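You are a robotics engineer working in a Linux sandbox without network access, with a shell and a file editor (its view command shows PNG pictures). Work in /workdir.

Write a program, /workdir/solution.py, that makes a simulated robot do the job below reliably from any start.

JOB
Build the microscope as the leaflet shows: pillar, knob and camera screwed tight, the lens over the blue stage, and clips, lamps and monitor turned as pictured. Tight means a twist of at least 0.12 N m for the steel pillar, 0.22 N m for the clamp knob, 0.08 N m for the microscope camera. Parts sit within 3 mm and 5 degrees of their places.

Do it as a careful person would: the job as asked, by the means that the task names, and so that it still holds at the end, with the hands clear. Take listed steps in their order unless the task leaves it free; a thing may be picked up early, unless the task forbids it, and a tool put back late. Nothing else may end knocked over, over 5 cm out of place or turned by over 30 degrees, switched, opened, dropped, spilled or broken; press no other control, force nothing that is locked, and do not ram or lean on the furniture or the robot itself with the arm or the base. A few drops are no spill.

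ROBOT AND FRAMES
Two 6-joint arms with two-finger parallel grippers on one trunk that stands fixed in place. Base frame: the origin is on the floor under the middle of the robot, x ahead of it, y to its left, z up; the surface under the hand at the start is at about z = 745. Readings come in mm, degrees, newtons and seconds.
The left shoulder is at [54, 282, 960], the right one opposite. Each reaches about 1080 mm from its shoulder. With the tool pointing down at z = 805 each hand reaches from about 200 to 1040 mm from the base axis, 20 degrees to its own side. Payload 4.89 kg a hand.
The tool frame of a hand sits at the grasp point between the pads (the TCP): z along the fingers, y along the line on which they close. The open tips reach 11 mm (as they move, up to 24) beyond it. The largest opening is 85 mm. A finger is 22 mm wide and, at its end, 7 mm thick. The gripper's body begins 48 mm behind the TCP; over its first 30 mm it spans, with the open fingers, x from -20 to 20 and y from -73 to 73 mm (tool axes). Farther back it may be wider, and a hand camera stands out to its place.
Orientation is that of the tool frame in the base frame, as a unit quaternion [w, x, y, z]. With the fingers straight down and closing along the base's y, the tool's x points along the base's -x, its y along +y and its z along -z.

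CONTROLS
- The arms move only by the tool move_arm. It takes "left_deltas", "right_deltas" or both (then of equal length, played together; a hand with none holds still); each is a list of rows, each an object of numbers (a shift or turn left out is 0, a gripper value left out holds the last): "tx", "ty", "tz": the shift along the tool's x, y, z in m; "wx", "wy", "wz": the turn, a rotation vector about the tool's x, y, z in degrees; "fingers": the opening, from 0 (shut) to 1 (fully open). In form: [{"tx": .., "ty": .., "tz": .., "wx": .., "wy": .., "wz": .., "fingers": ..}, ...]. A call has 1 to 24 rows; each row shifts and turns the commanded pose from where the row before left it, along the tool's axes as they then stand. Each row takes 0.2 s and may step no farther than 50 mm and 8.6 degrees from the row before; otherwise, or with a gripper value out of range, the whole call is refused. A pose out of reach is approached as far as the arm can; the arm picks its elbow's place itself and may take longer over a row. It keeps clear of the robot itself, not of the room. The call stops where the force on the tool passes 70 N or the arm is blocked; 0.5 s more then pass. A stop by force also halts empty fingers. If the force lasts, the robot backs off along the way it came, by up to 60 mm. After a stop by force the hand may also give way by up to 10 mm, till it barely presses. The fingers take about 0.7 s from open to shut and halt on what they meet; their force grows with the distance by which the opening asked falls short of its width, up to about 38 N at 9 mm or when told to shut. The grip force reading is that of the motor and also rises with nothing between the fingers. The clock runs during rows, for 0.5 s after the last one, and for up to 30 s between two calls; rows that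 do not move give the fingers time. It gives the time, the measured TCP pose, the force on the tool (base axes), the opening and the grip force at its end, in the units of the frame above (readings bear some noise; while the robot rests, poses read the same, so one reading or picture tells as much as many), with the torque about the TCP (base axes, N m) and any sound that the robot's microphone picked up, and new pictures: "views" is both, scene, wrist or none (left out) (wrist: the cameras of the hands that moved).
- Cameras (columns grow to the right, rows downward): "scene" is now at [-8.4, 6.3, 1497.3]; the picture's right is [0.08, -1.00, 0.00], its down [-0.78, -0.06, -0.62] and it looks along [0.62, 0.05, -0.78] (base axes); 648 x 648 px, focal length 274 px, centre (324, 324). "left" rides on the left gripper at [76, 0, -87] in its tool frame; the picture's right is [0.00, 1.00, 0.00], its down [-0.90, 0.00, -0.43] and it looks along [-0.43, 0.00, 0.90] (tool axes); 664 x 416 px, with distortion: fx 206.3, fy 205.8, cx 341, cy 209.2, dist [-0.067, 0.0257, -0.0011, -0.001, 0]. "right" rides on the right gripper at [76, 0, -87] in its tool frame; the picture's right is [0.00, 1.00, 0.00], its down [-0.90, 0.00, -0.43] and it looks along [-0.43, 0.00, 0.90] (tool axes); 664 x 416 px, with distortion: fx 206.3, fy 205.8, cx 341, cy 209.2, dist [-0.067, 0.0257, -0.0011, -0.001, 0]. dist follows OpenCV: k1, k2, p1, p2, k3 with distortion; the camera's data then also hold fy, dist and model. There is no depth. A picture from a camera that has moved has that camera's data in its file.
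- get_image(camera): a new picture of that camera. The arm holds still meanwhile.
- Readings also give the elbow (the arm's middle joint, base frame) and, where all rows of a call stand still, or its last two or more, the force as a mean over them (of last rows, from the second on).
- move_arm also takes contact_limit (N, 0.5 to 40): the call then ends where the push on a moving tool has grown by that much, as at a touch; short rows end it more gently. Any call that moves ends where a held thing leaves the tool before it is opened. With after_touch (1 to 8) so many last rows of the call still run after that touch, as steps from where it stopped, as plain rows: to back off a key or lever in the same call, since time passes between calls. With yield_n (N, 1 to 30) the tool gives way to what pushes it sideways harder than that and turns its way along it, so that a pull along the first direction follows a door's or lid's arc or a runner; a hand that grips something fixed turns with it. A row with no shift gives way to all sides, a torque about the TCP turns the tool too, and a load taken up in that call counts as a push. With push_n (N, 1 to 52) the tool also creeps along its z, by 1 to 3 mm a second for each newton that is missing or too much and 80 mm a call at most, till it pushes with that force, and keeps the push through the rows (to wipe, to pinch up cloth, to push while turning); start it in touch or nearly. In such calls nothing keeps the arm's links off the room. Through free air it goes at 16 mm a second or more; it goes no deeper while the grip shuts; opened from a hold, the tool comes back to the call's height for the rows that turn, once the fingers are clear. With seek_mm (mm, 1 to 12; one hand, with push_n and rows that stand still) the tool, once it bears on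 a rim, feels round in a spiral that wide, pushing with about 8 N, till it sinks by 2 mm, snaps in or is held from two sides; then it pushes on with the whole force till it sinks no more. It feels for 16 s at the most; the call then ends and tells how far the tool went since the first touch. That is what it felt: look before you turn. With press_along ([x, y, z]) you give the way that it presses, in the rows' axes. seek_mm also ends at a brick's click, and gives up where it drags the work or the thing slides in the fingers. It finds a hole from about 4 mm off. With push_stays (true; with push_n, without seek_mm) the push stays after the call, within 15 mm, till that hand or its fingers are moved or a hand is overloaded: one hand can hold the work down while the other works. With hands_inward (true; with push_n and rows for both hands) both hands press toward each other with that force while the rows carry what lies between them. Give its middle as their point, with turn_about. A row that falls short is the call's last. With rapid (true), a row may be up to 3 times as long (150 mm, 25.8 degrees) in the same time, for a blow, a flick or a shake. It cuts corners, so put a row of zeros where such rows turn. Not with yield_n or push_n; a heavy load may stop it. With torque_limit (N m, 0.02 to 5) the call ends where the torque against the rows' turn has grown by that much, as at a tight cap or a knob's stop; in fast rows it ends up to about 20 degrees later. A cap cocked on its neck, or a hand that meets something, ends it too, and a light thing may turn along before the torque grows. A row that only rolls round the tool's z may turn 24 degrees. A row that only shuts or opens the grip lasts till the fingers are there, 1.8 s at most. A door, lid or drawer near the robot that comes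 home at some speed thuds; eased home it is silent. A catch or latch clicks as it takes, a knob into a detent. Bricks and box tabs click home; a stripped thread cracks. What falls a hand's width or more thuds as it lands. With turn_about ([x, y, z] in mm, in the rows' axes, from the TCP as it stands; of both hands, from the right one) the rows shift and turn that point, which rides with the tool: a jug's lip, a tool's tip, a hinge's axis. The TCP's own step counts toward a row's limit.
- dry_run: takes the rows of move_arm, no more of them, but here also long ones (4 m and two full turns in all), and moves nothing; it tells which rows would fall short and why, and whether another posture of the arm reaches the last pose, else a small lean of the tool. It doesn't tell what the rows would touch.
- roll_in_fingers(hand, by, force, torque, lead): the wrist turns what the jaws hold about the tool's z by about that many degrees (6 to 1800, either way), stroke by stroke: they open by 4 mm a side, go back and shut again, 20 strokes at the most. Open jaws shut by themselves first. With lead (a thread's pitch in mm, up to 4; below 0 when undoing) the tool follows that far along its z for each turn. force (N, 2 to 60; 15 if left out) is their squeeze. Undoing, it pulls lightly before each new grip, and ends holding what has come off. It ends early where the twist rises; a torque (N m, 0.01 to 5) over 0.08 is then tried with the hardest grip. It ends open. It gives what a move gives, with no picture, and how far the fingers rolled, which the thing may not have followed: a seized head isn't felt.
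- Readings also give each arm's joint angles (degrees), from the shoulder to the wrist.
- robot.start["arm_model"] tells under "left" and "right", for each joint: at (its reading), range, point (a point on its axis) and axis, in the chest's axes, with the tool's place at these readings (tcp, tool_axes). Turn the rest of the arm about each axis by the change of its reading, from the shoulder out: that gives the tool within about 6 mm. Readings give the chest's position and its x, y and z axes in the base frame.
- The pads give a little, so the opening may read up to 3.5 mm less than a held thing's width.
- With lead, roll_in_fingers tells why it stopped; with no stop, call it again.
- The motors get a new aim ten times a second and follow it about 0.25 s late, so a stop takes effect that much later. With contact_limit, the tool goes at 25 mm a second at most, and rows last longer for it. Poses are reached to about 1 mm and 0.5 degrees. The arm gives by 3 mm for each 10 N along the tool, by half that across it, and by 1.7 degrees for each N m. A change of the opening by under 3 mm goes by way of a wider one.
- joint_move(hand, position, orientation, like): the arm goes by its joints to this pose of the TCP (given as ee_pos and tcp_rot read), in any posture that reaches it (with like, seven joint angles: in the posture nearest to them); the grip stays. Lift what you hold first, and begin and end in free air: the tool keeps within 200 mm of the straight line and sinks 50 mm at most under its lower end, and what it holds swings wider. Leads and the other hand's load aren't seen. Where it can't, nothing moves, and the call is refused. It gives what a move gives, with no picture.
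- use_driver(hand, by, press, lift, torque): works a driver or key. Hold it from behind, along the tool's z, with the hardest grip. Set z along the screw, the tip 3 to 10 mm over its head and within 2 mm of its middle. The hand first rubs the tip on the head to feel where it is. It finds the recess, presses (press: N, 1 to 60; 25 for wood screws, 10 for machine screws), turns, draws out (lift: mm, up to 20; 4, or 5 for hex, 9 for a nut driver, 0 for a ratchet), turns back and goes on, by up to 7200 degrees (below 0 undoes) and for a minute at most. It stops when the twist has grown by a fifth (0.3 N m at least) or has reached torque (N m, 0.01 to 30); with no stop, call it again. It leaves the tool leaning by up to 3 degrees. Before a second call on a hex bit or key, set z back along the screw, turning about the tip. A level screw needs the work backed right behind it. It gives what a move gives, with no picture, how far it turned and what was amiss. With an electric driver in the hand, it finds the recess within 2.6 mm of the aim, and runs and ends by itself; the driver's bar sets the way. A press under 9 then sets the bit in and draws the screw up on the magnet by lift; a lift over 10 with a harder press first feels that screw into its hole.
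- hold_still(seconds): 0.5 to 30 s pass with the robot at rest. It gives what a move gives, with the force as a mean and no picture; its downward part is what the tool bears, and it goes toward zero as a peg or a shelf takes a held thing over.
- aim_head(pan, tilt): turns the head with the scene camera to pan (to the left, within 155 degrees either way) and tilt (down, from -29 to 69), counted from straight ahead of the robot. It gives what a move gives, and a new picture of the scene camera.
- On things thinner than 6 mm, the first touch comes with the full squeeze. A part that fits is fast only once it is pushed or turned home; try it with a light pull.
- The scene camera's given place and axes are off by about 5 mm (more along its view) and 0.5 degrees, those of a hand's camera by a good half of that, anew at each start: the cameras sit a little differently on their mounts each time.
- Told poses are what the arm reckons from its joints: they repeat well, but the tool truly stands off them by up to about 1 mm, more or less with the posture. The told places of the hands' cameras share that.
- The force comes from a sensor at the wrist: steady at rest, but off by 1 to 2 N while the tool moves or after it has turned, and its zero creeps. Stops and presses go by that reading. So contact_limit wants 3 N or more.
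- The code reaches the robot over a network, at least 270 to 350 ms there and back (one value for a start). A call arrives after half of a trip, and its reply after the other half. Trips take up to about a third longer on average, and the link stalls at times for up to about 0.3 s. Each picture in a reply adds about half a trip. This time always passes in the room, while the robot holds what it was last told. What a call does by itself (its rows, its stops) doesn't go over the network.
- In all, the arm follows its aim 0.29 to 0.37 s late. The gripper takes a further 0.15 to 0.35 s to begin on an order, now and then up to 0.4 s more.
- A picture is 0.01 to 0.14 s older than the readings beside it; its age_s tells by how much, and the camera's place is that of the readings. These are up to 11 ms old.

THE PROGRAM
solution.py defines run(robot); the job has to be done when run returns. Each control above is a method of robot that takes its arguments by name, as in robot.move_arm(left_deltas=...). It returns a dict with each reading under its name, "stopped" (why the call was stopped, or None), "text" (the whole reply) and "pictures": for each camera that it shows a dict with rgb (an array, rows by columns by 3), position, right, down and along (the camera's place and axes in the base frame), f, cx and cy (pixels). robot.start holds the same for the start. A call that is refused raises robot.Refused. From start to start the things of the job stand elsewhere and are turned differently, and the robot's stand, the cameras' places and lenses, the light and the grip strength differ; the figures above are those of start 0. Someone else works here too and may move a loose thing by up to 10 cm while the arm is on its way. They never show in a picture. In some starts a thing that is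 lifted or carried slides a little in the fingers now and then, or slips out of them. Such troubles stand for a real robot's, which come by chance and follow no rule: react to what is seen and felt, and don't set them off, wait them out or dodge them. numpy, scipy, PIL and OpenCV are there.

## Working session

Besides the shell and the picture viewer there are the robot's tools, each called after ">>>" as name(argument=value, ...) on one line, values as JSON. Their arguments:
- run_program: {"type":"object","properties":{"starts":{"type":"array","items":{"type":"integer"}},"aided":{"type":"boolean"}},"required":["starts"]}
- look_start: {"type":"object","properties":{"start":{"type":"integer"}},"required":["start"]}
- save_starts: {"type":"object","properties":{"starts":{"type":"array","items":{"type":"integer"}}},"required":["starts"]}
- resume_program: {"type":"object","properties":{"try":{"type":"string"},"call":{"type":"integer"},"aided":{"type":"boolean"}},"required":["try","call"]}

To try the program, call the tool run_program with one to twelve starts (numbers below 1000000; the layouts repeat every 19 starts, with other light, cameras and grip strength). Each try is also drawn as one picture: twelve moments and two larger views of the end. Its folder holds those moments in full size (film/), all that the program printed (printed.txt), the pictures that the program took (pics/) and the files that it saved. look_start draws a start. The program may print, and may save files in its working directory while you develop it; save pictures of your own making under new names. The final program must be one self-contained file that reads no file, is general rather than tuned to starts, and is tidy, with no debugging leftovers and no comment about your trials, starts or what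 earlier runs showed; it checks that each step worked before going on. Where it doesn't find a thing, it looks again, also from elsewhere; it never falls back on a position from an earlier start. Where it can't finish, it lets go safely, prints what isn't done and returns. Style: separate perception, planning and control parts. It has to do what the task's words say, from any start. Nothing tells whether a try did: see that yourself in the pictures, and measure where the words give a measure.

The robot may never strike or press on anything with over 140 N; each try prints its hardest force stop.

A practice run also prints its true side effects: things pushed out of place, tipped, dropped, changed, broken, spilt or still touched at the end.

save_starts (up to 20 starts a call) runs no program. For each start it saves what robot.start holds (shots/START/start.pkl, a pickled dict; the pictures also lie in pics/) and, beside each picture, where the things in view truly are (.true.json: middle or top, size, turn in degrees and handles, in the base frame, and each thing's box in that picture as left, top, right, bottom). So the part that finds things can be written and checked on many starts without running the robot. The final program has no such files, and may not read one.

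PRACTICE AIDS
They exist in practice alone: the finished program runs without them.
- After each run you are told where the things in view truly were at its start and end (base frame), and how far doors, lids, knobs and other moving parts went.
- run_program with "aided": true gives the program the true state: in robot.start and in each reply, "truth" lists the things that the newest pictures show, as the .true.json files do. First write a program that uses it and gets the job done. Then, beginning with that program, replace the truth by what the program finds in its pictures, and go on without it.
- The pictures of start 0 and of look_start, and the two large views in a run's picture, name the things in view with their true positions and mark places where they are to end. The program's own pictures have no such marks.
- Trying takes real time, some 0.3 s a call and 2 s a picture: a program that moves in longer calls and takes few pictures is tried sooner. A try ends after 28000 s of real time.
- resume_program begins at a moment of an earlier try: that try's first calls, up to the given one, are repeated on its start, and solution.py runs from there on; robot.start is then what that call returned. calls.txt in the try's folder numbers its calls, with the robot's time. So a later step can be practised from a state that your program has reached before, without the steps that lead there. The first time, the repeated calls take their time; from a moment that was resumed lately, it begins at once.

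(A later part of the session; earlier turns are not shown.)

>>> run_program(starts=[47,48,49,51,53,54,55,56], aided=true)

```text
start 47: the program ran to its end; ended at 2565 s after 716 calls; force stops 0; side effects: none; picture: runs/016_start47/film.png
truly, at the start (base frame, mm): microscope base middle [557.0, 6.0, 764.0], turned -93.0 degrees; stage plate middle [515.0, 302.0, 766.0], turned -94.0 degrees; stage clip middle [646.0, 444.0, 754.0], turned -40.0 degrees; spot lamp middle [602.0, 253.0, 763.0], turned -164.0 degrees; stage clip middle [417.0, 247.0, 754.0], turned -148.0 degrees; spot lamp middle [466.0, 422.0, 753.0], turned 179.0 degrees; spacer sleeve middle [720.0, -269.0, 790.0], turned 18.0 degrees; focus arm middle [438.0, -294.0, 775.0], turned -155.0 degrees; brass washer middle [507.0, 198.0, 764.0], turned -94.0 degrees; zoom lens middle [570.0, -433.0, 791.0], turned -52.0 degrees; small monitor middle [713.0, 242.0, 814.0], turned -94.0 degrees; steel pillar middle [631.0, -163.0, 828.0], turned -89.0 degrees; clamp knob middle [551.0, -183.0, 764.0], turned -12.0 degrees; microscope camera middle [795.0, -260.0, 768.0], turned 120.0 degrees; parts board middle [536.0, -251.0, 756.0], turned -89.0 degrees; peg board middle [603.0, 240.0, 759.0], turned -94.0 degrees
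truly, at the end (base frame, mm): microscope base middle [557.0, 6.0, 764.0], turned -93.0 degrees; stage plate middle [533.0, 6.0, 767.0], turned 176.0 degrees; stage clip middle [535.0, 44.0, 773.0], turned -93.0 degrees; spot lamp middle [579.0, 58.0, 803.0], turned -130.0 degrees; stage clip middle [530.0, -30.0, 773.0], turned 89.0 degrees; spot lamp middle [572.0, -49.0, 803.0], turned 125.0 degrees; spacer sleeve middle [633.0, 2.0, 817.0], turned 41.0 degrees; focus arm middle [579.0, -26.0, 881.0], turned -93.0 degrees; brass washer middle [633.0, 1.0, 903.0], turned -112.0 degrees; zoom lens middle [534.0, 7.0, 870.0], turned -49.0 degrees; small monitor middle [628.0, -77.0, 935.0], turned -93.0 degrees; clamp knob middle [633.0, 1.0, 914.0], turned -38.0 degrees; microscope camera middle [533.0, 7.0, 934.0], turned 102.0 degrees; parts board middle [536.0, -251.0, 756.0], turned -89.0 degrees; peg board middle [603.0, 240.0, 759.0], turned -94.0 degrees
END calls 717 pictures 168 real 1427 cpu 141 mem 305

start 48: the program ran to its end; ended at 2645 s after 726 calls; force stops 0; side effects: none; picture: runs/016_start48/film.png
truly, at the start (base frame, mm): microscope base middle [461.0, -31.0, 764.0], turned -90.0 degrees; stage plate middle [421.0, 330.0, 766.0], turned -99.0 degrees; stage clip middle [318.0, 256.0, 754.0], turned 122.0 degrees; spot lamp middle [466.0, 188.0, 763.0], turned 19.0 degrees; stage clip middle [556.0, 121.0, 756.0], turned -94.0 degrees; spot lamp middle [621.0, 333.0, 764.0], turned 171.0 degrees; spacer sleeve middle [387.0, -154.0, 790.0], turned -149.0 degrees; focus arm middle [462.0, -444.0, 775.0], turned 149.0 degrees; brass washer middle [405.0, 226.0, 764.0], turned -99.0 degrees; zoom lens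 middle [759.0, -346.0, 791.0], turned -33.0 degrees; small monitor middle [614.0, 254.0, 814.0], turned -99.0 degrees; steel pillar middle [560.0, -240.0, 828.0], turned -90.0 degrees; clamp knob middle [680.0, -323.0, 754.0], turned 104.0 degrees; microscope camera middle [277.0, -257.0, 768.0], turned -113.0 degrees; parts board middle [463.0, -325.0, 756.0], turned -90.0 degrees; peg board middle [504.0, 261.0, 759.0], turned -99.0 degrees
truly, at the end (base frame, mm): microscope base middle [461.0, -31.0, 764.0], turned -90.0 degrees; stage plate middle [438.0, -31.0, 767.0], turned -136.0 degrees; stage clip middle [438.0, -69.0, 773.0], turned 91.0 degrees; spot lamp middle [480.0, 23.0, 803.0], turned -127.0 degrees; stage clip middle [437.0, 6.0, 773.0], turned -90.0 degrees; spot lamp middle [480.0, -85.0, 803.0], turned 129.0 degrees; spacer sleeve middle [537.0, -31.0, 817.0], turned -150.0 degrees; focus arm middle [486.0, -61.0, 881.0], turned -90.0 degrees; brass washer middle [538.0, -31.0, 903.0], turned -121.0 degrees; zoom lens middle [438.0, -31.0, 870.0], turned -80.0 degrees; small monitor middle [538.0, -109.0, 935.0], turned -91.0 degrees; clamp knob middle [537.0, -31.0, 914.0], turned 100.0 degrees; microscope camera middle [438.0, -31.0, 934.0], turned -179.0 degrees; parts board middle [463.0, -325.0, 756.0], turned -90.0 degrees; peg board middle [504.0, 261.0, 759.0], turned -99.0 degrees
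END calls 727 pictures 165 real 1540 cpu 137 mem 295

start 49: the program ran to its end; ended at 2950 s after 824 calls; force stops 0; side effects: none; picture: runs/016_start49/film.png
truly, at the start (base frame, mm): microscope base middle [540.0, -24.0, 764.0], turned -106.0 degrees; stage plate middle [440.0, 345.0, 766.0], turned -95.0 degrees; stage clip middle [585.0, 118.0, 754.0], turned -19.0 degrees; spot lamp middle [334.0, 366.0, 753.0], turned -2.0 degrees; stage clip middle [392.0, 133.0, 754.0], turned 122.0 degrees; spot lamp middle [534.0, 332.0, 763.0], turned -123.0 degrees; spacer sleeve middle [761.0, -301.0, 759.0], turned -91.0 degrees; focus arm middle [515.0, -333.0, 775.0], turned -91.0 degrees; brass washer middle [430.0, 241.0, 764.0], turned -95.0 degrees; zoom lens middle [764.0, -412.0, 766.0], turned -111.0 degrees; small monitor middle [637.0, 281.0, 814.0], turned -95.0 degrees; steel pillar middle [660.0, -206.0, 828.0], turned -91.0 degrees; clamp knob middle [354.0, -276.0, 754.0], turned 58.0 degrees; microscope camera middle [630.0, -280.0, 778.0], turned -161.0 degrees; parts board middle [560.0, -289.0, 756.0], turned -91.0 degrees; microscope leaflet middle [817.0, -25.0, 878.0], turned -88.0 degrees
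truly, at the end (base frame, mm): microscope base middle [539.0, -23.0, 764.0], turned -106.0 degrees; stage plate middle [516.0, -16.0, 767.0], turned -126.0 degrees; stage clip middle [526.0, 19.0, 773.0], turned -107.0 degrees; spot lamp middle [542.0, -81.0, 803.0], turned 113.0 degrees; stage clip middle [506.0, -53.0, 773.0], turned 74.0 degrees; spot lamp middle [572.0, 23.0, 803.0], turned -143.0 degrees; spacer sleeve middle [612.0, -44.0, 817.0], turned -87.0 degrees; focus arm middle [554.0, -61.0, 881.0], turned -104.0 degrees; brass washer middle [613.0, -45.0, 903.0], turned -112.0 degrees; zoom lens middle [516.0, -20.0, 870.0], turned -121.0 degrees; small monitor middle [593.0, -120.0, 935.0], turned -105.0 degrees; clamp knob middle [612.0, -45.0, 914.0], turned 52.0 degrees; microscope camera middle [516.0, -20.0, 934.0], turned 140.0 degrees; peg board middle [527.0, 282.0, 759.0], turned -95.0 degrees; parts board middle [560.0, -289.0, 756.0], turned -91.0 degrees
Not done: the focus arm is not turned as pictured.
END calls 825 pictures 181 real 1727 cpu 146 mem 295

start 51: the program ran to its end; ended at 2588 s after 727 calls; force stops 0; side effects: none; picture: runs/016_start51/film.png
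truly, at the start (base frame, mm): microscope base middle [531.0, 15.0, 764.0], turned 112.0 degrees; stage plate middle [480.0, 339.0, 766.0], turned -97.0 degrees; stage clip middle [554.0, 391.0, 764.0], turned 54.0 degrees; spot lamp middle [701.0, 68.0, 753.0], turned -9.0 degrees; stage clip middle [625.0, 198.0, 764.0], turned -57.0 degrees; spot lamp middle [733.0, 300.0, 755.0], turned 114.0 degrees; spacer sleeve middle [697.0, -42.0, 790.0], turned -45.0 degrees; focus arm middle [532.0, -377.0, 775.0], turned -16.0 degrees; brass washer middle [468.0, 234.0, 764.0], turned -97.0 degrees; zoom lens middle [406.0, -216.0, 791.0], turned 55.0 degrees; small monitor middle [675.0, 270.0, 814.0], turned -97.0 degrees; steel pillar middle [697.0, -205.0, 828.0], turned -87.0 degrees; clamp knob middle [694.0, -307.0, 764.0], turned 15.0 degrees; microscope camera middle [790.0, -379.0, 767.0], turned 89.0 degrees; peg board middle [566.0, 273.0, 759.0], turned -97.0 degrees; microscope leaflet middle [865.0, 7.0, 878.0], turned -89.0 degrees
truly, at the end (base frame, mm): microscope base middle [531.0, 15.0, 764.0], turned 112.0 degrees; stage plate middle [554.0, 23.0, 767.0], turned -129.0 degrees; stage clip middle [539.0, 58.0, 773.0], turned -68.0 degrees; spot lamp middle [534.0, -43.0, 803.0], turned 73.0 degrees; stage clip middle [567.0, -11.0, 773.0], turned 113.0 degrees; spot lamp middle [493.0, 58.0, 803.0], turned -29.0 degrees; spacer sleeve middle [461.0, -14.0, 817.0], turned -37.0 degrees; focus arm middle [497.0, 34.0, 882.0], turned 113.0 degrees; brass washer middle [460.0, -14.0, 903.0], turned -132.0 degrees; zoom lens middle [553.0, 24.0, 870.0], turned 32.0 degrees; small monitor middle [430.0, 57.0, 935.0], turned 113.0 degrees; clamp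 knob middle [460.0, -14.0, 914.0], turned 19.0 degrees; microscope camera middle [553.0, 24.0, 935.0], turned 55.0 degrees; parts board middle [604.0, -295.0, 756.0], turned -87.0 degrees; peg board middle [565.0, 273.0, 759.0], turned -97.0 degrees
END calls 728 pictures 165 real 1440 cpu 133 mem 295

start 53: the program ran to its end; ended at 3496 s after 1037 calls; force stops 0; side effects: none; picture: runs/016_start53/film.png
truly, at the start (base frame, mm): microscope base middle [590.0, -25.0, 764.0], turned -85.0 degrees; stage plate middle [475.0, 366.0, 766.0], turned -95.0 degrees; stage clip middle [591.0, 355.0, 764.0], turned 1.0 degrees; spot lamp middle [587.0, 164.0, 760.0], turned -10.0 degrees; stage clip middle [618.0, 233.0, 764.0], turned 31.0 degrees; spot lamp middle [580.0, 275.0, 763.0], turned 161.0 degrees; spacer sleeve middle [795.0, -258.0, 790.0], turned -130.0 degrees; focus arm middle [474.0, -316.0, 775.0], turned 137.0 degrees; brass washer middle [466.0, 261.0, 764.0], turned -95.0 degrees; zoom lens middle [611.0, -383.0, 801.0], turned 18.0 degrees; small monitor middle [673.0, 304.0, 814.0], turned -95.0 degrees; steel pillar middle [625.0, -197.0, 828.0], turned -92.0 degrees; clamp knob middle [495.0, 134.0, 754.0], turned -62.0 degrees; microscope camera middle [423.0, -4.0, 768.0], turned -36.0 degrees; peg board middle [563.0, 303.0, 759.0], turned -95.0 degrees; parts board middle [526.0, -279.0, 756.0], turned -92.0 degrees
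truly, at the end (base frame, mm): microscope base middle [590.0, -25.0, 764.0], turned -85.0 degrees; stage plate middle [565.0, -25.0, 768.0], turned 127.0 degrees; stage clip middle [569.0, -64.0, 773.0], turned 96.0 degrees; spot lamp middle [613.0, -77.0, 803.0], turned 135.0 degrees; stage clip middle [563.0, 11.0, 775.0], turned -82.0 degrees; spot lamp middle [604.0, 31.0, 803.0], turned -121.0 degrees; spacer sleeve middle [665.0, -18.0, 817.0], turned -105.0 degrees; focus arm middle [616.0, -52.0, 882.0], turned -85.0 degrees; brass washer middle [666.0, -18.0, 903.0], turned -113.0 degrees; zoom lens middle [566.0, -26.0, 870.0], turned -41.0 degrees; small monitor middle [672.0, -95.0, 935.0], turned -85.0 degrees; clamp knob middle [665.0, -18.0, 914.0], turned -106.0 degrees; microscope camera middle [566.0, -26.0, 935.0], turned -132.0 degrees; peg board middle [563.0, 303.0, 759.0], turned -95.0 degrees; parts board middle [526.0, -279.0, 756.0], turned -92.0 degrees
END calls 1038 pictures 221 real 2074 cpu 181 mem 305

start 54: the program ran to its end; ended at 1330 s after 373 calls; force stops 0; side effects: none; picture: runs/016_start54/film.png
truly, at the start (base frame, mm): microscope base middle [623.0, 3.0, 764.0], turned 88.0 degrees; stage plate middle [464.0, 366.0, 766.0], turned -93.0 degrees; stage clip middle [510.0, 454.0, 754.0], turned -26.0 degrees; spot lamp middle [575.0, 201.0, 759.0], turned 31.0 degrees; stage clip middle [482.0, 99.0, 754.0], turned -62.0 degrees; spot lamp middle [401.0, 176.0, 759.0], turned -45.0 degrees; spacer sleeve middle [740.0, -233.0, 790.0], turned 124.0 degrees; focus arm middle [565.0, -228.0, 775.0], turned -91.0 degrees; brass washer middle [459.0, 261.0, 764.0], turned -93.0 degrees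; zoom lens middle [820.0, -297.0, 791.0], turned 52.0 degrees; small monitor middle [663.0, 311.0, 814.0], turned -93.0 degrees; steel pillar middle [660.0, -140.0, 828.0], turned -90.0 degrees; clamp knob middle [427.0, 87.0, 754.0], turned -11.0 degrees; microscope camera middle [662.0, -410.0, 768.0], turned -127.0 degrees; peg board middle [554.0, 307.0, 759.0], turned -93.0 degrees; parts board middle [563.0, -225.0, 756.0], turned -90.0 degrees
truly, at the end (base frame, mm): microscope base middle [623.0, 3.0, 764.0], turned 88.0 degrees; stage plate middle [397.0, -397.0, 748.0], turned -18.0 degrees; stage clip middle [510.0, 454.0, 754.0], turned -26.0 degrees; spot lamp middle [575.0, 201.0, 759.0], turned 31.0 degrees; stage clip middle [482.0, 99.0, 754.0], turned -62.0 degrees; spot lamp middle [401.0, 176.0, 759.0], turned -45.0 degrees; spacer sleeve middle [740.0, -233.0, 790.0], turned 124.0 degrees; focus arm middle [563.0, -230.0, 775.0], turned -91.0 degrees; brass washer middle [459.0, 261.0, 764.0], turned -93.0 degrees; zoom lens middle [820.0, -297.0, 791.0], turned 52.0 degrees; small monitor middle [664.0, 311.0, 814.0], turned -93.0 degrees; steel pillar middle [657.0, -143.0, 828.0], turned -92.0 degrees; clamp knob middle [427.0, 87.0, 754.0], turned -11.0 degrees; microscope camera middle [662.0, -410.0, 768.0], turned -127.0 degrees; parts board middle [559.0, -228.0, 756.0], turned -90.0 degrees; peg board middle [554.0, 307.0, 759.0], turned -93.0 degrees
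Traceback (most recent call last):
  File "solution.py", line 2590, in run
    else: _run(robot)
          ~~~~^^^^^^^
  File "solution.py", line 2493, in run
    Job(robot).do()
    ~~~~~~~~~~~~~^^
  File "solution.py", line 2484, in do
    all(self.complete(slot) for slot in work_order())
    ~~~^^^^^^^^^^^^^^^^^^^^^^^^^^^^^^^^^^^^^^^^^^^^^^
  File "solution.py", line 2484, in <genexpr>
    all(self.complete(slot) for slot in work_order())
        ~~~~~~~~~~~~~^^^^^^
  File "solution.py", line 2528, in g
    r=f(*a,**k)
  File "solution.py", line 2460, in complete
    self.recover(mishap, slot)
    ~~~~~~~~~~~~^^^^^^^^^^^^^^
  File "solution.py", line 2451, in recover
    self.lookout.lose([fallen])
    ~~~~~~~~~~~~~~~~~^^^^^^^^^^
  File "solution.py", line 1999, in lose
    self.world.things.remove(thing)
    ~~~~~~~~~~~~~~~~~~~~~~~~^^^^^^^
ValueError: list.remove(x): x not in list

END calls 374 pictures 131 real 960 cpu 276 mem 314

start 55: the program ran to its end; ended at 2631 s after 749 calls; force stops 0; side effects: none; picture: runs/016_start55/film.png
truly, at the start (base frame, mm): microscope base middle [617.0, -25.0, 764.0], turned -1.0 degrees; stage plate middle [470.0, 270.0, 766.0], turned -90.0 degrees; stage clip middle [725.0, 359.0, 754.0], turned 24.0 degrees; spot lamp middle [411.0, 242.0, 759.0], turned -131.0 degrees; stage clip middle [411.0, 12.0, 754.0], turned 140.0 degrees; spot lamp middle [542.0, 173.0, 763.0], turned -169.0 degrees; spacer sleeve middle [437.0, -245.0, 800.0], turned -60.0 degrees; focus arm middle [667.0, -517.0, 772.0], turned -8.0 degrees; brass washer middle [470.0, 165.0, 764.0], turned -90.0 degrees; zoom lens middle [634.0, -171.0, 791.0], turned 88.0 degrees; small monitor middle [672.0, 225.0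, 814.0], turned -90.0 degrees; steel pillar middle [635.0, -281.0, 828.0], turned -93.0 degrees; clamp knob middle [454.0, -90.0, 754.0], turned 74.0 degrees; microscope camera middle [765.0, -378.0, 768.0], turned 37.0 degrees; peg board middle [562.0, 215.0, 759.0], turned -90.0 degrees; parts board middle [533.0, -360.0, 756.0], turned -93.0 degrees
truly, at the end (base frame, mm): microscope base middle [618.0, -25.0, 764.0], turned -1.0 degrees; stage plate middle [614.0, -48.0, 769.0], turned -105.0 degrees; stage clip middle [655.0, -50.0, 773.0], turned 179.0 degrees; spot lamp middle [672.0, -8.0, 803.0], turned -140.0 degrees; stage clip middle [579.0, -49.0, 775.0], turned -7.0 degrees; spot lamp middle [564.0, -4.0, 803.0], turned -37.0 degrees; spacer sleeve middle [619.0, 51.0, 817.0], turned -39.0 degrees; focus arm middle [646.0, -2.0, 881.0], turned -4.0 degrees; brass washer middle [619.0, 52.0, 903.0], turned -101.0 degrees; zoom lens middle [613.0, -48.0, 870.0], turned 3.0 degrees; small monitor middle [697.0, 47.0, 935.0], turned -4.0 degrees; clamp knob middle [619.0, 51.0, 914.0], turned 65.0 degrees; microscope camera middle [613.0, -48.0, 934.0], turned -14.0 degrees; parts board middle [533.0, -360.0, 756.0], turned -93.0 degrees; peg board middle [562.0, 215.0, 759.0], turned -90.0 degrees
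Not done: the focus arm is not turned as pictured.
END calls 750 pictures 174 real 1502 cpu 163 mem 296

start 56: the program ran to its end; ended at 229 s after 76 calls; force stops 0; side effects: none; picture: runs/016_start56/film.png
truly, at the start (base frame, mm): microscope base middle [615.0, -44.0, 764.0], turned -56.0 degrees; stage plate middle [478.0, 277.0, 766.0], turned -90.0 degrees; stage clip middle [605.0, 311.0, 764.0], turned -101.0 degrees; spot lamp middle [393.0, 264.0, 753.0], turned -62.0 degrees; stage clip middle [489.0, 411.0, 754.0], turned 79.0 degrees; spot lamp middle [392.0, 168.0, 753.0], turned 176.0 degrees; spacer sleeve middle [481.0, -231.0, 800.0], turned 170.0 degrees; focus arm middle [465.0, -416.0, 775.0], turned -101.0 degrees; brass washer middle [478.0, 172.0, 764.0], turned -90.0 degrees; zoom lens middle [612.0, -509.0, 791.0], turned 105.0 degrees; small monitor middle [680.0, 233.0, 814.0], turned -90.0 degrees; steel pillar middle [641.0, -226.0, 828.0], turned -87.0 degrees; clamp knob middle [436.0, 50.0, 754.0], turned 91.0 degrees; microscope camera middle [676.0, -379.0, 778.0], turned 149.0 degrees; parts board middle [549.0, -316.0, 756.0], turned -87.0 degrees; peg board middle [570.0, 222.0, 759.0], turned -90.0 degrees
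truly, at the end (base frame, mm): microscope base middle [615.0, -44.0, 764.0], turned -56.0 degrees; stage plate middle [570.0, -290.0, 758.0], turned 162.0 degrees; spot lamp middle [393.0, 264.0, 753.0], turned -62.0 degrees; stage clip middle [489.0, 411.0, 754.0], turned 79.0 degrees; spot lamp middle [392.0, 168.0, 753.0], turned 176.0 degrees; spacer sleeve middle [481.0, -231.0, 800.0], turned 170.0 degrees; focus arm middle [465.0, -416.0, 775.0], turned -101.0 degrees; brass washer middle [478.0, 172.0, 764.0], turned -90.0 degrees; zoom lens middle [612.0, -509.0, 791.0], turned 105.0 degrees; steel pillar middle [641.0, -226.0, 828.0], turned -87.0 degrees; clamp knob middle [436.0, 50.0, 754.0], turned 91.0 degrees; microscope camera middle [676.0, -379.0, 778.0], turned 149.0 degrees; parts board middle [549.0, -316.0, 756.0], turned -87.0 degrees; microscope leaflet middle [872.0, -43.0, 878.0], turned -89.0 degrees
Not done: the stage plate is not in its place.
END calls 77 pictures 21 real 248 cpu 39 mem 295
```

```bash
cd /workdir; cut -c1-260 runs/016_start56/trace.txt; echo; cut -c1-220 runs/016_start54/trace.txt | head -70
```

```text
   2 ==  stage plate cpu1
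   2 SURVEY
  19 calib [ 0.7 2.6 -1.2 0. -0.1 0.1] [594.7 -57.9 741.8] -55.8
  19   track base 0.71 [ 0. -0. -0. -0. 0. 0.]
  37 calib [-2.6 3.3 1.2 0. -0.2 -0.2] [594.5 -58.  744.5] -55.9
  37   track base 0.72 [ 0. 0. -0. -0. 0. -0.1]
  37 stock missing []
  42 examine  stage plate sc0.79 tilt0 err[-0.8 -0.2  0.4] truetilt0
  44 plan left lean0 w57 costs 0.8 0.0 0.0 open 69 69 0.3s
  47 confirm  stage plate sc0.77 tilt0 err[-0.8 -0.3  0.6] truetilt0 [-0.1 -0.1 0.2 0. -0. 0. ]
  52 pinch 57 58.0 [ 0.2 -0.1  0.2]
  55   in hand 0.68 [ 0. -0. 0.1 0.9 1. -10. ]
  55 !! Mishap: the stage plate slid in the fingers.
  56 ==  stage plate cpu34
  56 UNLOAD
  56 set down
  59   in hand 0.61 [ 0.1 -0.1 -0. 0. -0.3 -0.2]
  61   touch 4.5 short [-3.8  4.8  3.4]
  63 ==  stage plate cpu35
  63 !! Mishap: there is no clear path.
  64 ==  stage plate cpu35
  64 MAKE ROOM
  64 !! Mishap: there is no clear path.
  65 ==  stage plate cpu35
  65 SURVEY
  65 !! Mishap: there is no clear path.
  66 ==  stage plate cpu36
  66 SURVEY
  66 !! Mishap: there is no clear path.
  67 ==  stage plate cpu36
  67 SURVEY
  67 !! Mishap: there is no clear path.
  68 ==  stage plate cpu36
  68 SURVEY
  68 !! Mishap: there is no clear path.
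  69 ==  stage plate cpu36
  69 SURVEY
  69 !! Mishap: there is no clear path.
  70 ==  stage plate cpu37
  70 SURVEY
  70 !! Mishap: there is no clear path.
  71 ==  stage plate cpu37
  71 SURVEY
  71 !! Mishap: there is no clear path.
  72 ==  stage plate cpu37
  72 SURVEY
  72 !! Mishap: there is no clear path.
  73 ==  stage plate cpu37
  73 SURVEY
  73 !! Mishap: there is no clear path.
  74 ==  stage plate cpu38
  74 SURVEY
  74 !! Mishap: there is no clear path.
  75 ==  stage plate cpu38
  75 SURVEY
  75 !! Mishap: there is no clear path.
  76 ==  stage plate cpu38
  76 SURVEY
  76 !! Mishap: there is no clear path.
  76 !! Mishap: there is no clear path.
  76 !! Mishap: there is no clear path.
  76 !! Mishap: there is no clear path.
  76 !! Not done: the stage plate is not in its place.
  76 !! Not done: the stage clip is not in its place.
  76 !! Not done: the stage clip is not in its place.
  76 !! Not done: the spot lamp is not in its place.
  76 !! Not done: the spot lamp is not in its place.
  76 !! Not done: the steel pillar is not in its place.
  76 !! Not done: the spacer sleeve is not in its place.
  76 !! Not done: the focus arm is not in its place.
  76 !! Not done: the brass washer is not in its place.
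  76 !! Not done: the clamp knob is not in its place.
  76 !! Not done: the zoom lens is not in its place.
  76 !! Not done: the microscope camera is not in its place.
  76 !! Not done: the small monitor is not in its place.
  76 !! END calls 77 pictures 21 real 248 cpu 39 mem 295

   2 ==  stage plate cpu1
   2 SURVEY
  19 calib [ 0.9 -3.6 2.3 0. -0. 0. ] [628.1   2.1 742.2] -92.6
  19   track base 0.37 [ 0.2 -0. 0. 0. 0. 0. ]
  36 calib [ 1.6 1.3 -0.9 0.1 -0. 0.1] [628.1   3.2 744.4] -92.5
  36   track base 0.35 [-0.3 0. -0.1 0. 0. 0.1]
  36 stock missing []
  41 examine  stage plate sc0.74 tilt0 err[-0.2 -0.5  0.5] truetilt0
  43 plan left lean0 w57 costs 0.8 0.0 0.0 open 69 69 0.4s
  46 confirm  stage plate sc0.74 tilt0 err[-0.3 -0.5  0.7] truetilt0 [-0.1 -0. 0.2 0. -0. 0. ]
  51 pinch 57 58.0 [-0.2  0.   3.2]
  54   in hand 0.64 [ 0.1 0.1 0. -0. 0.3 0.4]
  54   track base 0.30 [ 1.1 0. 0.3 -0. 0. 0. ]
  54 SURVEY
  72   track base 0.37 [-1.1 -0. 2. -0. 0. 0. ]
  84 !! Mishap: the stage plate slipped out of the fingers.
  94 stock  spot lamp sc0.38 tilt0 err[  87.6 -424.9   35. ] truetilt100;  spot lamp sc0.39 tilt0 err[  94.6 -440.5   35.1] truetilt100;  stage clip sc0.27 tilt0 err[ 103.7 -210.2    0.3] truetilt0 dyaw-118.2; missing ['
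  98 examine  spot lamp sc0.06 tilt0 err[  86.5 -420.    35.1] truetilt100
 103 examine  spot lamp sc0.08 tilt0 err[  91.4 -441.3   35.1] truetilt100
 105   MOVED steel pillar [-3. 11.  0.] yaw -1.0 tilt 0 9
 108   MOVED focus arm [-2. -2.  0.] yaw 0.0 tilt 0 0
 108   MOVED steel pillar [-16. -28.   2.] yaw 0.0 tilt 9 17
 108   MOVED parts board [-4. -3.  0.] yaw 0.0 tilt 0 0
 108 examine  stage clip sc0.20 tilt0 err[  98.1 -209.8    0.5] truetilt0 dyaw61.3
 108 stock  spot lamp sc0.34 tilt90 err[-0.1  5.  -6. ] truetilt105;  stage clip sc0.27 tilt90 err[ 191.6 -441.7   -2.3] truetilt0 dyaw-118.3; missing ['brass washer']
 115 examine  spot lamp sc0.37 tilt90 err[ 0.4  1.6 -5.6] truetilt105
 122 examine  stage clip sc0.15 tilt79 err[ 188.9 -440.9   -0.2] truetilt0 dyaw-106.4
 122 stock  brass washer sc0.75 tilt0 err[-0.1 -0.3  0.4] truetilt0;  stage clip sc0.26 tilt142 err[-59.  145.5   1.6] truetilt0 dyaw-29.8; missing []
 129 examine  stage clip sc0.25 tilt180 err[-59.4 151.   -0.6] truetilt0 dyaw-30.6
 138 stock missing ['stage clip']
 147 stock  stage clip sc0.23 tilt0 err[ 116.9 -443.4    0.3] truetilt0 dyaw61.3; missing []
 152 examine  stage clip sc0.24 tilt0 err[ 111.3 -443.2    0.8] truetilt0 dyaw-117.5
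 152 stock  stage clip sc0.23 tilt0 err[ 132.7 -443.5    0.9] truetilt0 dyaw-118.4; missing []
 157 examine  stage clip sc0.26 tilt24 err[ 133.2 -444.7    3.3] truetilt0 dyaw-118.8
 157 stock  stage clip sc0.26 tilt0 err[ 147.  -443.3    1.1] truetilt0 dyaw-118.0; missing []
 162 examine  stage clip sc0.26 tilt0 err[ 139.2 -443.6    0.8] truetilt0 dyaw-117.7
 170 stock  stage clip sc0.64 tilt0 err[-0.5 -1.4  0.3] truetilt0 dyaw-0.3; missing []
 170 ==  stage plate cpu212
 175 examine  stage plate sc0.64 tilt6 err[-0.5 -2.1 -0.2] truetilt0
 177 plan right lean0 w57 costs 0.8 0.0 0.0 open 69 69 0.2s
 181 confirm  stage plate sc0.79 tilt6 err[-0.4 -2.2 -0.2] truetilt0 [ 0.1 -0.2 -0. -0. 0. -0. ]
 186 pinch 57 57.5 [-0.2 -0.1  2.5]
 189   in hand 0.65 [-1.7 0. -0.7 -0.3 7. 3.6]
 189 !! Mishap: the stage plate slid in the fingers.
 190 ==  stage plate cpu214
 190 UNLOAD
 190 set down
 193 !! Mishap: the stage plate slipped out of the fingers.
 201 stock  stage plate sc0.78 tilt0 err[-0.9 -0.7 -0.1] truetilt0; missing []
 201 ==  stage plate cpu215
 205 examine  stage plate sc0.75 tilt0 err[-0.9 -0.6  0.1] truetilt0
 207 plan right lean0 w57 costs 0.8 0.0 0.0 open 69 69 0.2s
 210 confirm  stage plate sc0.75 tilt0 err[-0.9 -0.5  0.2] truetilt0 [ 0. 0. 0.1 -0. -0. 0. ]
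 215 pinch 57 58.0 [ 0.2 -0.1  0.2]
 218   MOVED steel pillar [16. 14. -2.] yaw -1.0 tilt 17 0
 218   in hand 0.66 [ 0.2 -0. 1.2 0. 0. 0.3]
 218   track base 0.28 [ 1.2 -0. 0.9 0. 0. -0.1]
 218 SURVEY
 236   track base 0.32 [ 0.6 -0. 1.4 0. -0. -0.1]
 253   track base 0.34 [-1.3 0.1 1. -0. 0. 0.1]
 253 stock  spot lamp sc0.44 tilt103 err[ 1.  -0.  -0.4] truetilt105; missing []
 253 !! Mishap: the base was not where it had been seen.
 254 ==  stage plate cpu241
 260 !! Mishap: the stage plate slipped out of the fingers.
 268 stock  stage plate sc0.83 tilt0 err[ 0.5 -0.9  0.1] truetilt0; missing []
 268 ==  stage plate cpu242
 273 examine  stage plate sc0.78 tilt0 err[ 0.5 -0.9  0.1] truetilt0
 275 plan right lean0 w57 costs 0.8 0.0 0.0 open 69 69 0.4s
 278 confirm  stage plate sc0.72 tilt0 err[ 0.5 -0.9  0.2] truetilt0 [-0.1 0. 0.1 -0. -0. 0. ]
 283 pinch 57 58.0 [-0.1 -0.3  0. ]
```

```bash
cd /workdir && for s in 47 48 51; do echo "--- $s"; grep -E '!!|MOVED|SEEK|set down|UNLOAD|ROOM' runs/016_start$s/trace.txt | cut -c1-150; done; echo; echo --- 49; grep -n -E 'focus arm|!!|MOVED|swivel|knob' runs/016_start49/trace.txt | cut -d: -f2- | cut -c1-170 | tail -50
```

```text
--- 47
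  54 !! Mishap: the stage plate slid in the fingers.
  55 UNLOAD
  55 set down
  63 !! Mishap: there is no clear path.
  64 MAKE ROOM
  81   MOVED stage plate [12. 53.  0.] yaw 1.0 tilt 0 0
  87 !! Mishap: the stage plate was not where it had been seen.
 144   SEEK [  0.5   3.5 -13.9]
 231 set down
 338   MOVED steel pillar [ 0.  0. -6.] yaw 3.0 tilt 0 0
 488   MOVED focus arm [-1.  3.  2.] yaw -3.0 tilt 2 0
 488   MOVED clamp knob [ 0.  0. -8.] yaw -25.0 tilt 0 0
 511   MOVED focus arm [ 1. -3.  0.] yaw 3.0 tilt 0 0
 631   MOVED microscope camera [ 0.  1. -3.] yaw -44.0 tilt 0 0
 659   SEEK [  0.8   2.3 -19.9]
 716 !! END calls 717 pictures 168 real 1427 cpu 141 mem 305
--- 48
 149   SEEK [ -1.2   1.4 -20.2]
 176 set down
 231   MOVED spot lamp [4. 2. 0.] yaw -19.0 tilt 1 0
 250   MOVED spot lamp [-1.  0.  0.] yaw 4.0 tilt 0 1
 319   MOVED steel pillar [ 0.  0. -6.] yaw 1.0 tilt 0 0
 469   MOVED clamp knob [ 0.  0. -8.] yaw -23.0 tilt 0 0
 610 !! Mishap: the microscope camera did not come tight.
 614   MOVED microscope camera [ 0. -1. -3.] yaw -45.0 tilt 0 0
 726 !! END calls 727 pictures 165 real 1540 cpu 137 mem 295
--- 51
  85 !! Mishap: the stage clip slid in the fingers.
  86 UNLOAD
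 114   MOVED stage clip [-4. -1.  0.] yaw 14.0 tilt 0 0
 208   SEEK [ -1.1  -2.6 -21.3]
 231   MOVED spot lamp [-1. -3.  0.] yaw -12.0 tilt 3 3
 298   MOVED steel pillar [ 0.  0. -6.] yaw 1.0 tilt 0 0
 327   SEEK [ -0.4   1.  -16. ]
 450   MOVED clamp knob [ 0.  0. -8.] yaw -25.0 tilt 0 0
 519 !! Mishap: stopped in row 6 (right hand): the arm was blocked (hand on something outside); the commanded pose is now the measured one.
 541 set down
 602   MOVED focus arm [ 2. -2.  1.] yaw -2.0 tilt 2 0
 602   MOVED zoom lens [ 3. -1. -1.] yaw -46.0 tilt 0 0
 602   MOVED microscope camera [ 1. -1. -3.] yaw -45.0 tilt 0 0
 687   MOVED focus arm [-2.  2.  1.] yaw 3.0 tilt 0 0
 687   MOVED zoom lens [-2.  3.  1.] yaw 2.0 tilt 0 0
 687   MOVED small monitor [-3. -2.  0.] yaw 3.0 tilt 0 0
 687   MOVED microscope camera [-2.  3.  1.] yaw 3.0 tilt 0 0
 727 !! END calls 728 pictures 165 real 1440 cpu 133 mem 295

--- 49
 364 confirm  focus arm sc0.69 tilt0 err[-0.4 -0.2 -0.2] truetilt0 dyaw-0.1 [-0. 0. -0. -0. -0. -0.]
 387 seated  focus arm sc0.54 tilt0 err[ 0.3 -0.1  0.1] truetilt2 dyaw0.2 off seat [ 0.2 -0. -1.3 0. -0. 0.3]
 409   track focus arm 0.59 [ 0. -0.6 0.3 0. -0. -0.4]
 411   track focus arm 0.59 [ 0.2 -0.1 0.2 -0. -0. 0.1]
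 420 ==  clamp knob cpu80
 427 examine  clamp knob sc0.69 tilt0 err[-0.3 -0.3  0.2] truetilt0
 433 confirm  clamp knob sc0.71 tilt0 err[-0.3 -0.4  0.2] truetilt0 [-0. -0.1 -0.1 0. 0. -0. ]
 442   track focus arm 0.56 [ 0.3 0.1 -0.2 -0. -0. 0.5]
 444   track focus arm 0.60 [-0. -0. -0. -0. -0. 0.1]
 453 seated  clamp knob sc0.63 tilt0 err[ 0.4  0.5 -1. ] truetilt0 off seat [ -0.2 0.1 8.8 -0. 0. 112.8]
 459   track clamp knob 0.66 [-0.1 0.1 -0.2 -0. -0. 0.1]
 471   MOVED clamp knob [ 0.  0. -8.] yaw -27.0 tilt 0 0
 474 seated  clamp knob sc0.57 tilt0 err[ 0.1  0.3 -0.9] truetilt0 off seat [-0.2 0.2 -0.1 -0. -0. -0. ]
 478 seated  focus arm sc0.56 tilt0 err[-0.1 -0.2 -0.7] truetilt0 dyaw-0.2 off seat [ 0.1 -0.1 -0.6 -0. -0. 0.8]
 483 seated  clamp knob sc0.63 tilt0 err[ 0.1  0.6 -0.9] truetilt0 off seat [-0.2 0.3 -0.3 -0. -0. -0. ]
 487 seated  focus arm sc0.55 tilt0 err[-0.3 -0.1 -0.8] truetilt0 dyaw-0.2 off seat [ 0. -0.4 -0.3 -0. -0. 0.7]
 492 seated  clamp knob sc0.66 tilt0 err[ 0.1  0.5 -0.7] truetilt0 off seat [-0.3 0.3 -0.3 -0. -0. -0. ]
 539   track focus arm 0.56 [ 0.2 0.3 0.2 0. -0. 0.1]
 541   track focus arm 0.56 [-0. -0.1 0. 0. 0. 0. ]
 606 !! Mishap: the microscope camera did not come tight.
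 610   MOVED microscope camera [ 0.  2. -3.] yaw -44.0 tilt 0 0
 637   MOVED zoom lens [ 1.  4. -1.] yaw -87.0 tilt 0 0
 662   track focus arm 0.37 [-0.7 -0.4 0. -0. -0. -0.6]
 664   track focus arm 0.36 [ 0.4 -0. -0.2 0. -0. -0.1]
 682 seated  focus arm sc0.44 tilt0 err[-0.1 -0.4 -0. ] truetilt0 dyaw0.1 off seat [-0. -1.1 -0.4 -0. -0. -1.9]
 682 swivel 1.9
 682 !! Mishap: there is no way to turn the focus arm.
 688 seated  focus arm sc0.43 tilt0 err[-0.  -0.9  0.3] truetilt0 dyaw0.2 off seat [-0.1 -1.2 -0.3 -0. -0. -1.8]
 688 swivel 1.8
 694   track focus arm 0.42 [-0. -0.3 0.4 -0. 0. -0.1]
 705   MOVED zoom lens [ 0. -3.  1.] yaw 2.0 tilt 0 0
 705   MOVED small monitor [3. 0. 0.] yaw 2.0 tilt 0 0
 708 seated  focus arm sc0.41 tilt0 err[-0.6  0.2 -0.7] truetilt0 dyaw0.1 off seat [-0. -1.1 -0.5 -0. -0. 0.2]
 713 seated  clamp knob sc0.59 tilt0 err[ 0.1  0.6 -0.3] truetilt0 off seat [-0.3 0.4 -0. -0. -0. -0. ]
 719   track clamp knob 0.60 [ 0. 0. 0.1 0. 0. -0.1]
 728   MOVED microscope camera [ 0. -4.  0.] yaw -40.0 tilt 0 0
 731 seated  clamp knob sc0.57 tilt0 err[ 0.4  0.4 -0.7] truetilt0 off seat [-0.3 0.1 -0.4 0. -0. -0. ]
 736 seated  focus arm sc0.43 tilt0 err[ 0.1 -0.3 -1.1] truetilt0 dyaw0.2 off seat [ 0.1 -0.5 -0.7 0. -0. 1.2]
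 736 swivel -1.2
 743   track focus arm 0.45 [0.3 0.2 1.7 0. 0. 0.3]
 757 seated  focus arm sc0.42 tilt0 err[-0.3 -0.7 -0.4] truetilt0 dyaw0.4 off seat [ 0.1 -0.3 -1. 0. 0. 0.4]
 762 seated  clamp knob sc0.62 tilt0 err[ 0.   0.6 -0.8] truetilt0 off seat [-0.4 0.1 -0.1 0. -0. -0. ]
 768   track clamp knob 0.63 [-0.1 0.1 0.2 0. 0. 0. ]
 777   MOVED small monitor [3. 0. 0.] yaw 1.0 tilt 0 0
 780 seated  clamp knob sc0.60 tilt0 err[ 0.3  0.2 -1. ] truetilt0 off seat [-0.2 0. -0.2 0. -0. -0. ]
 802 swivel 4.2
 819   MOVED spot lamp [-1. -1.  0.] yaw 3.0 tilt 3 3
 819   MOVED zoom lens [-1. -3.  0.] yaw 2.0 tilt 0 0
 824 !! Not done: the focus arm is not turned as pictured.
 824 !! END calls 825 pictures 181 real 1727 cpu 146 mem 295
```

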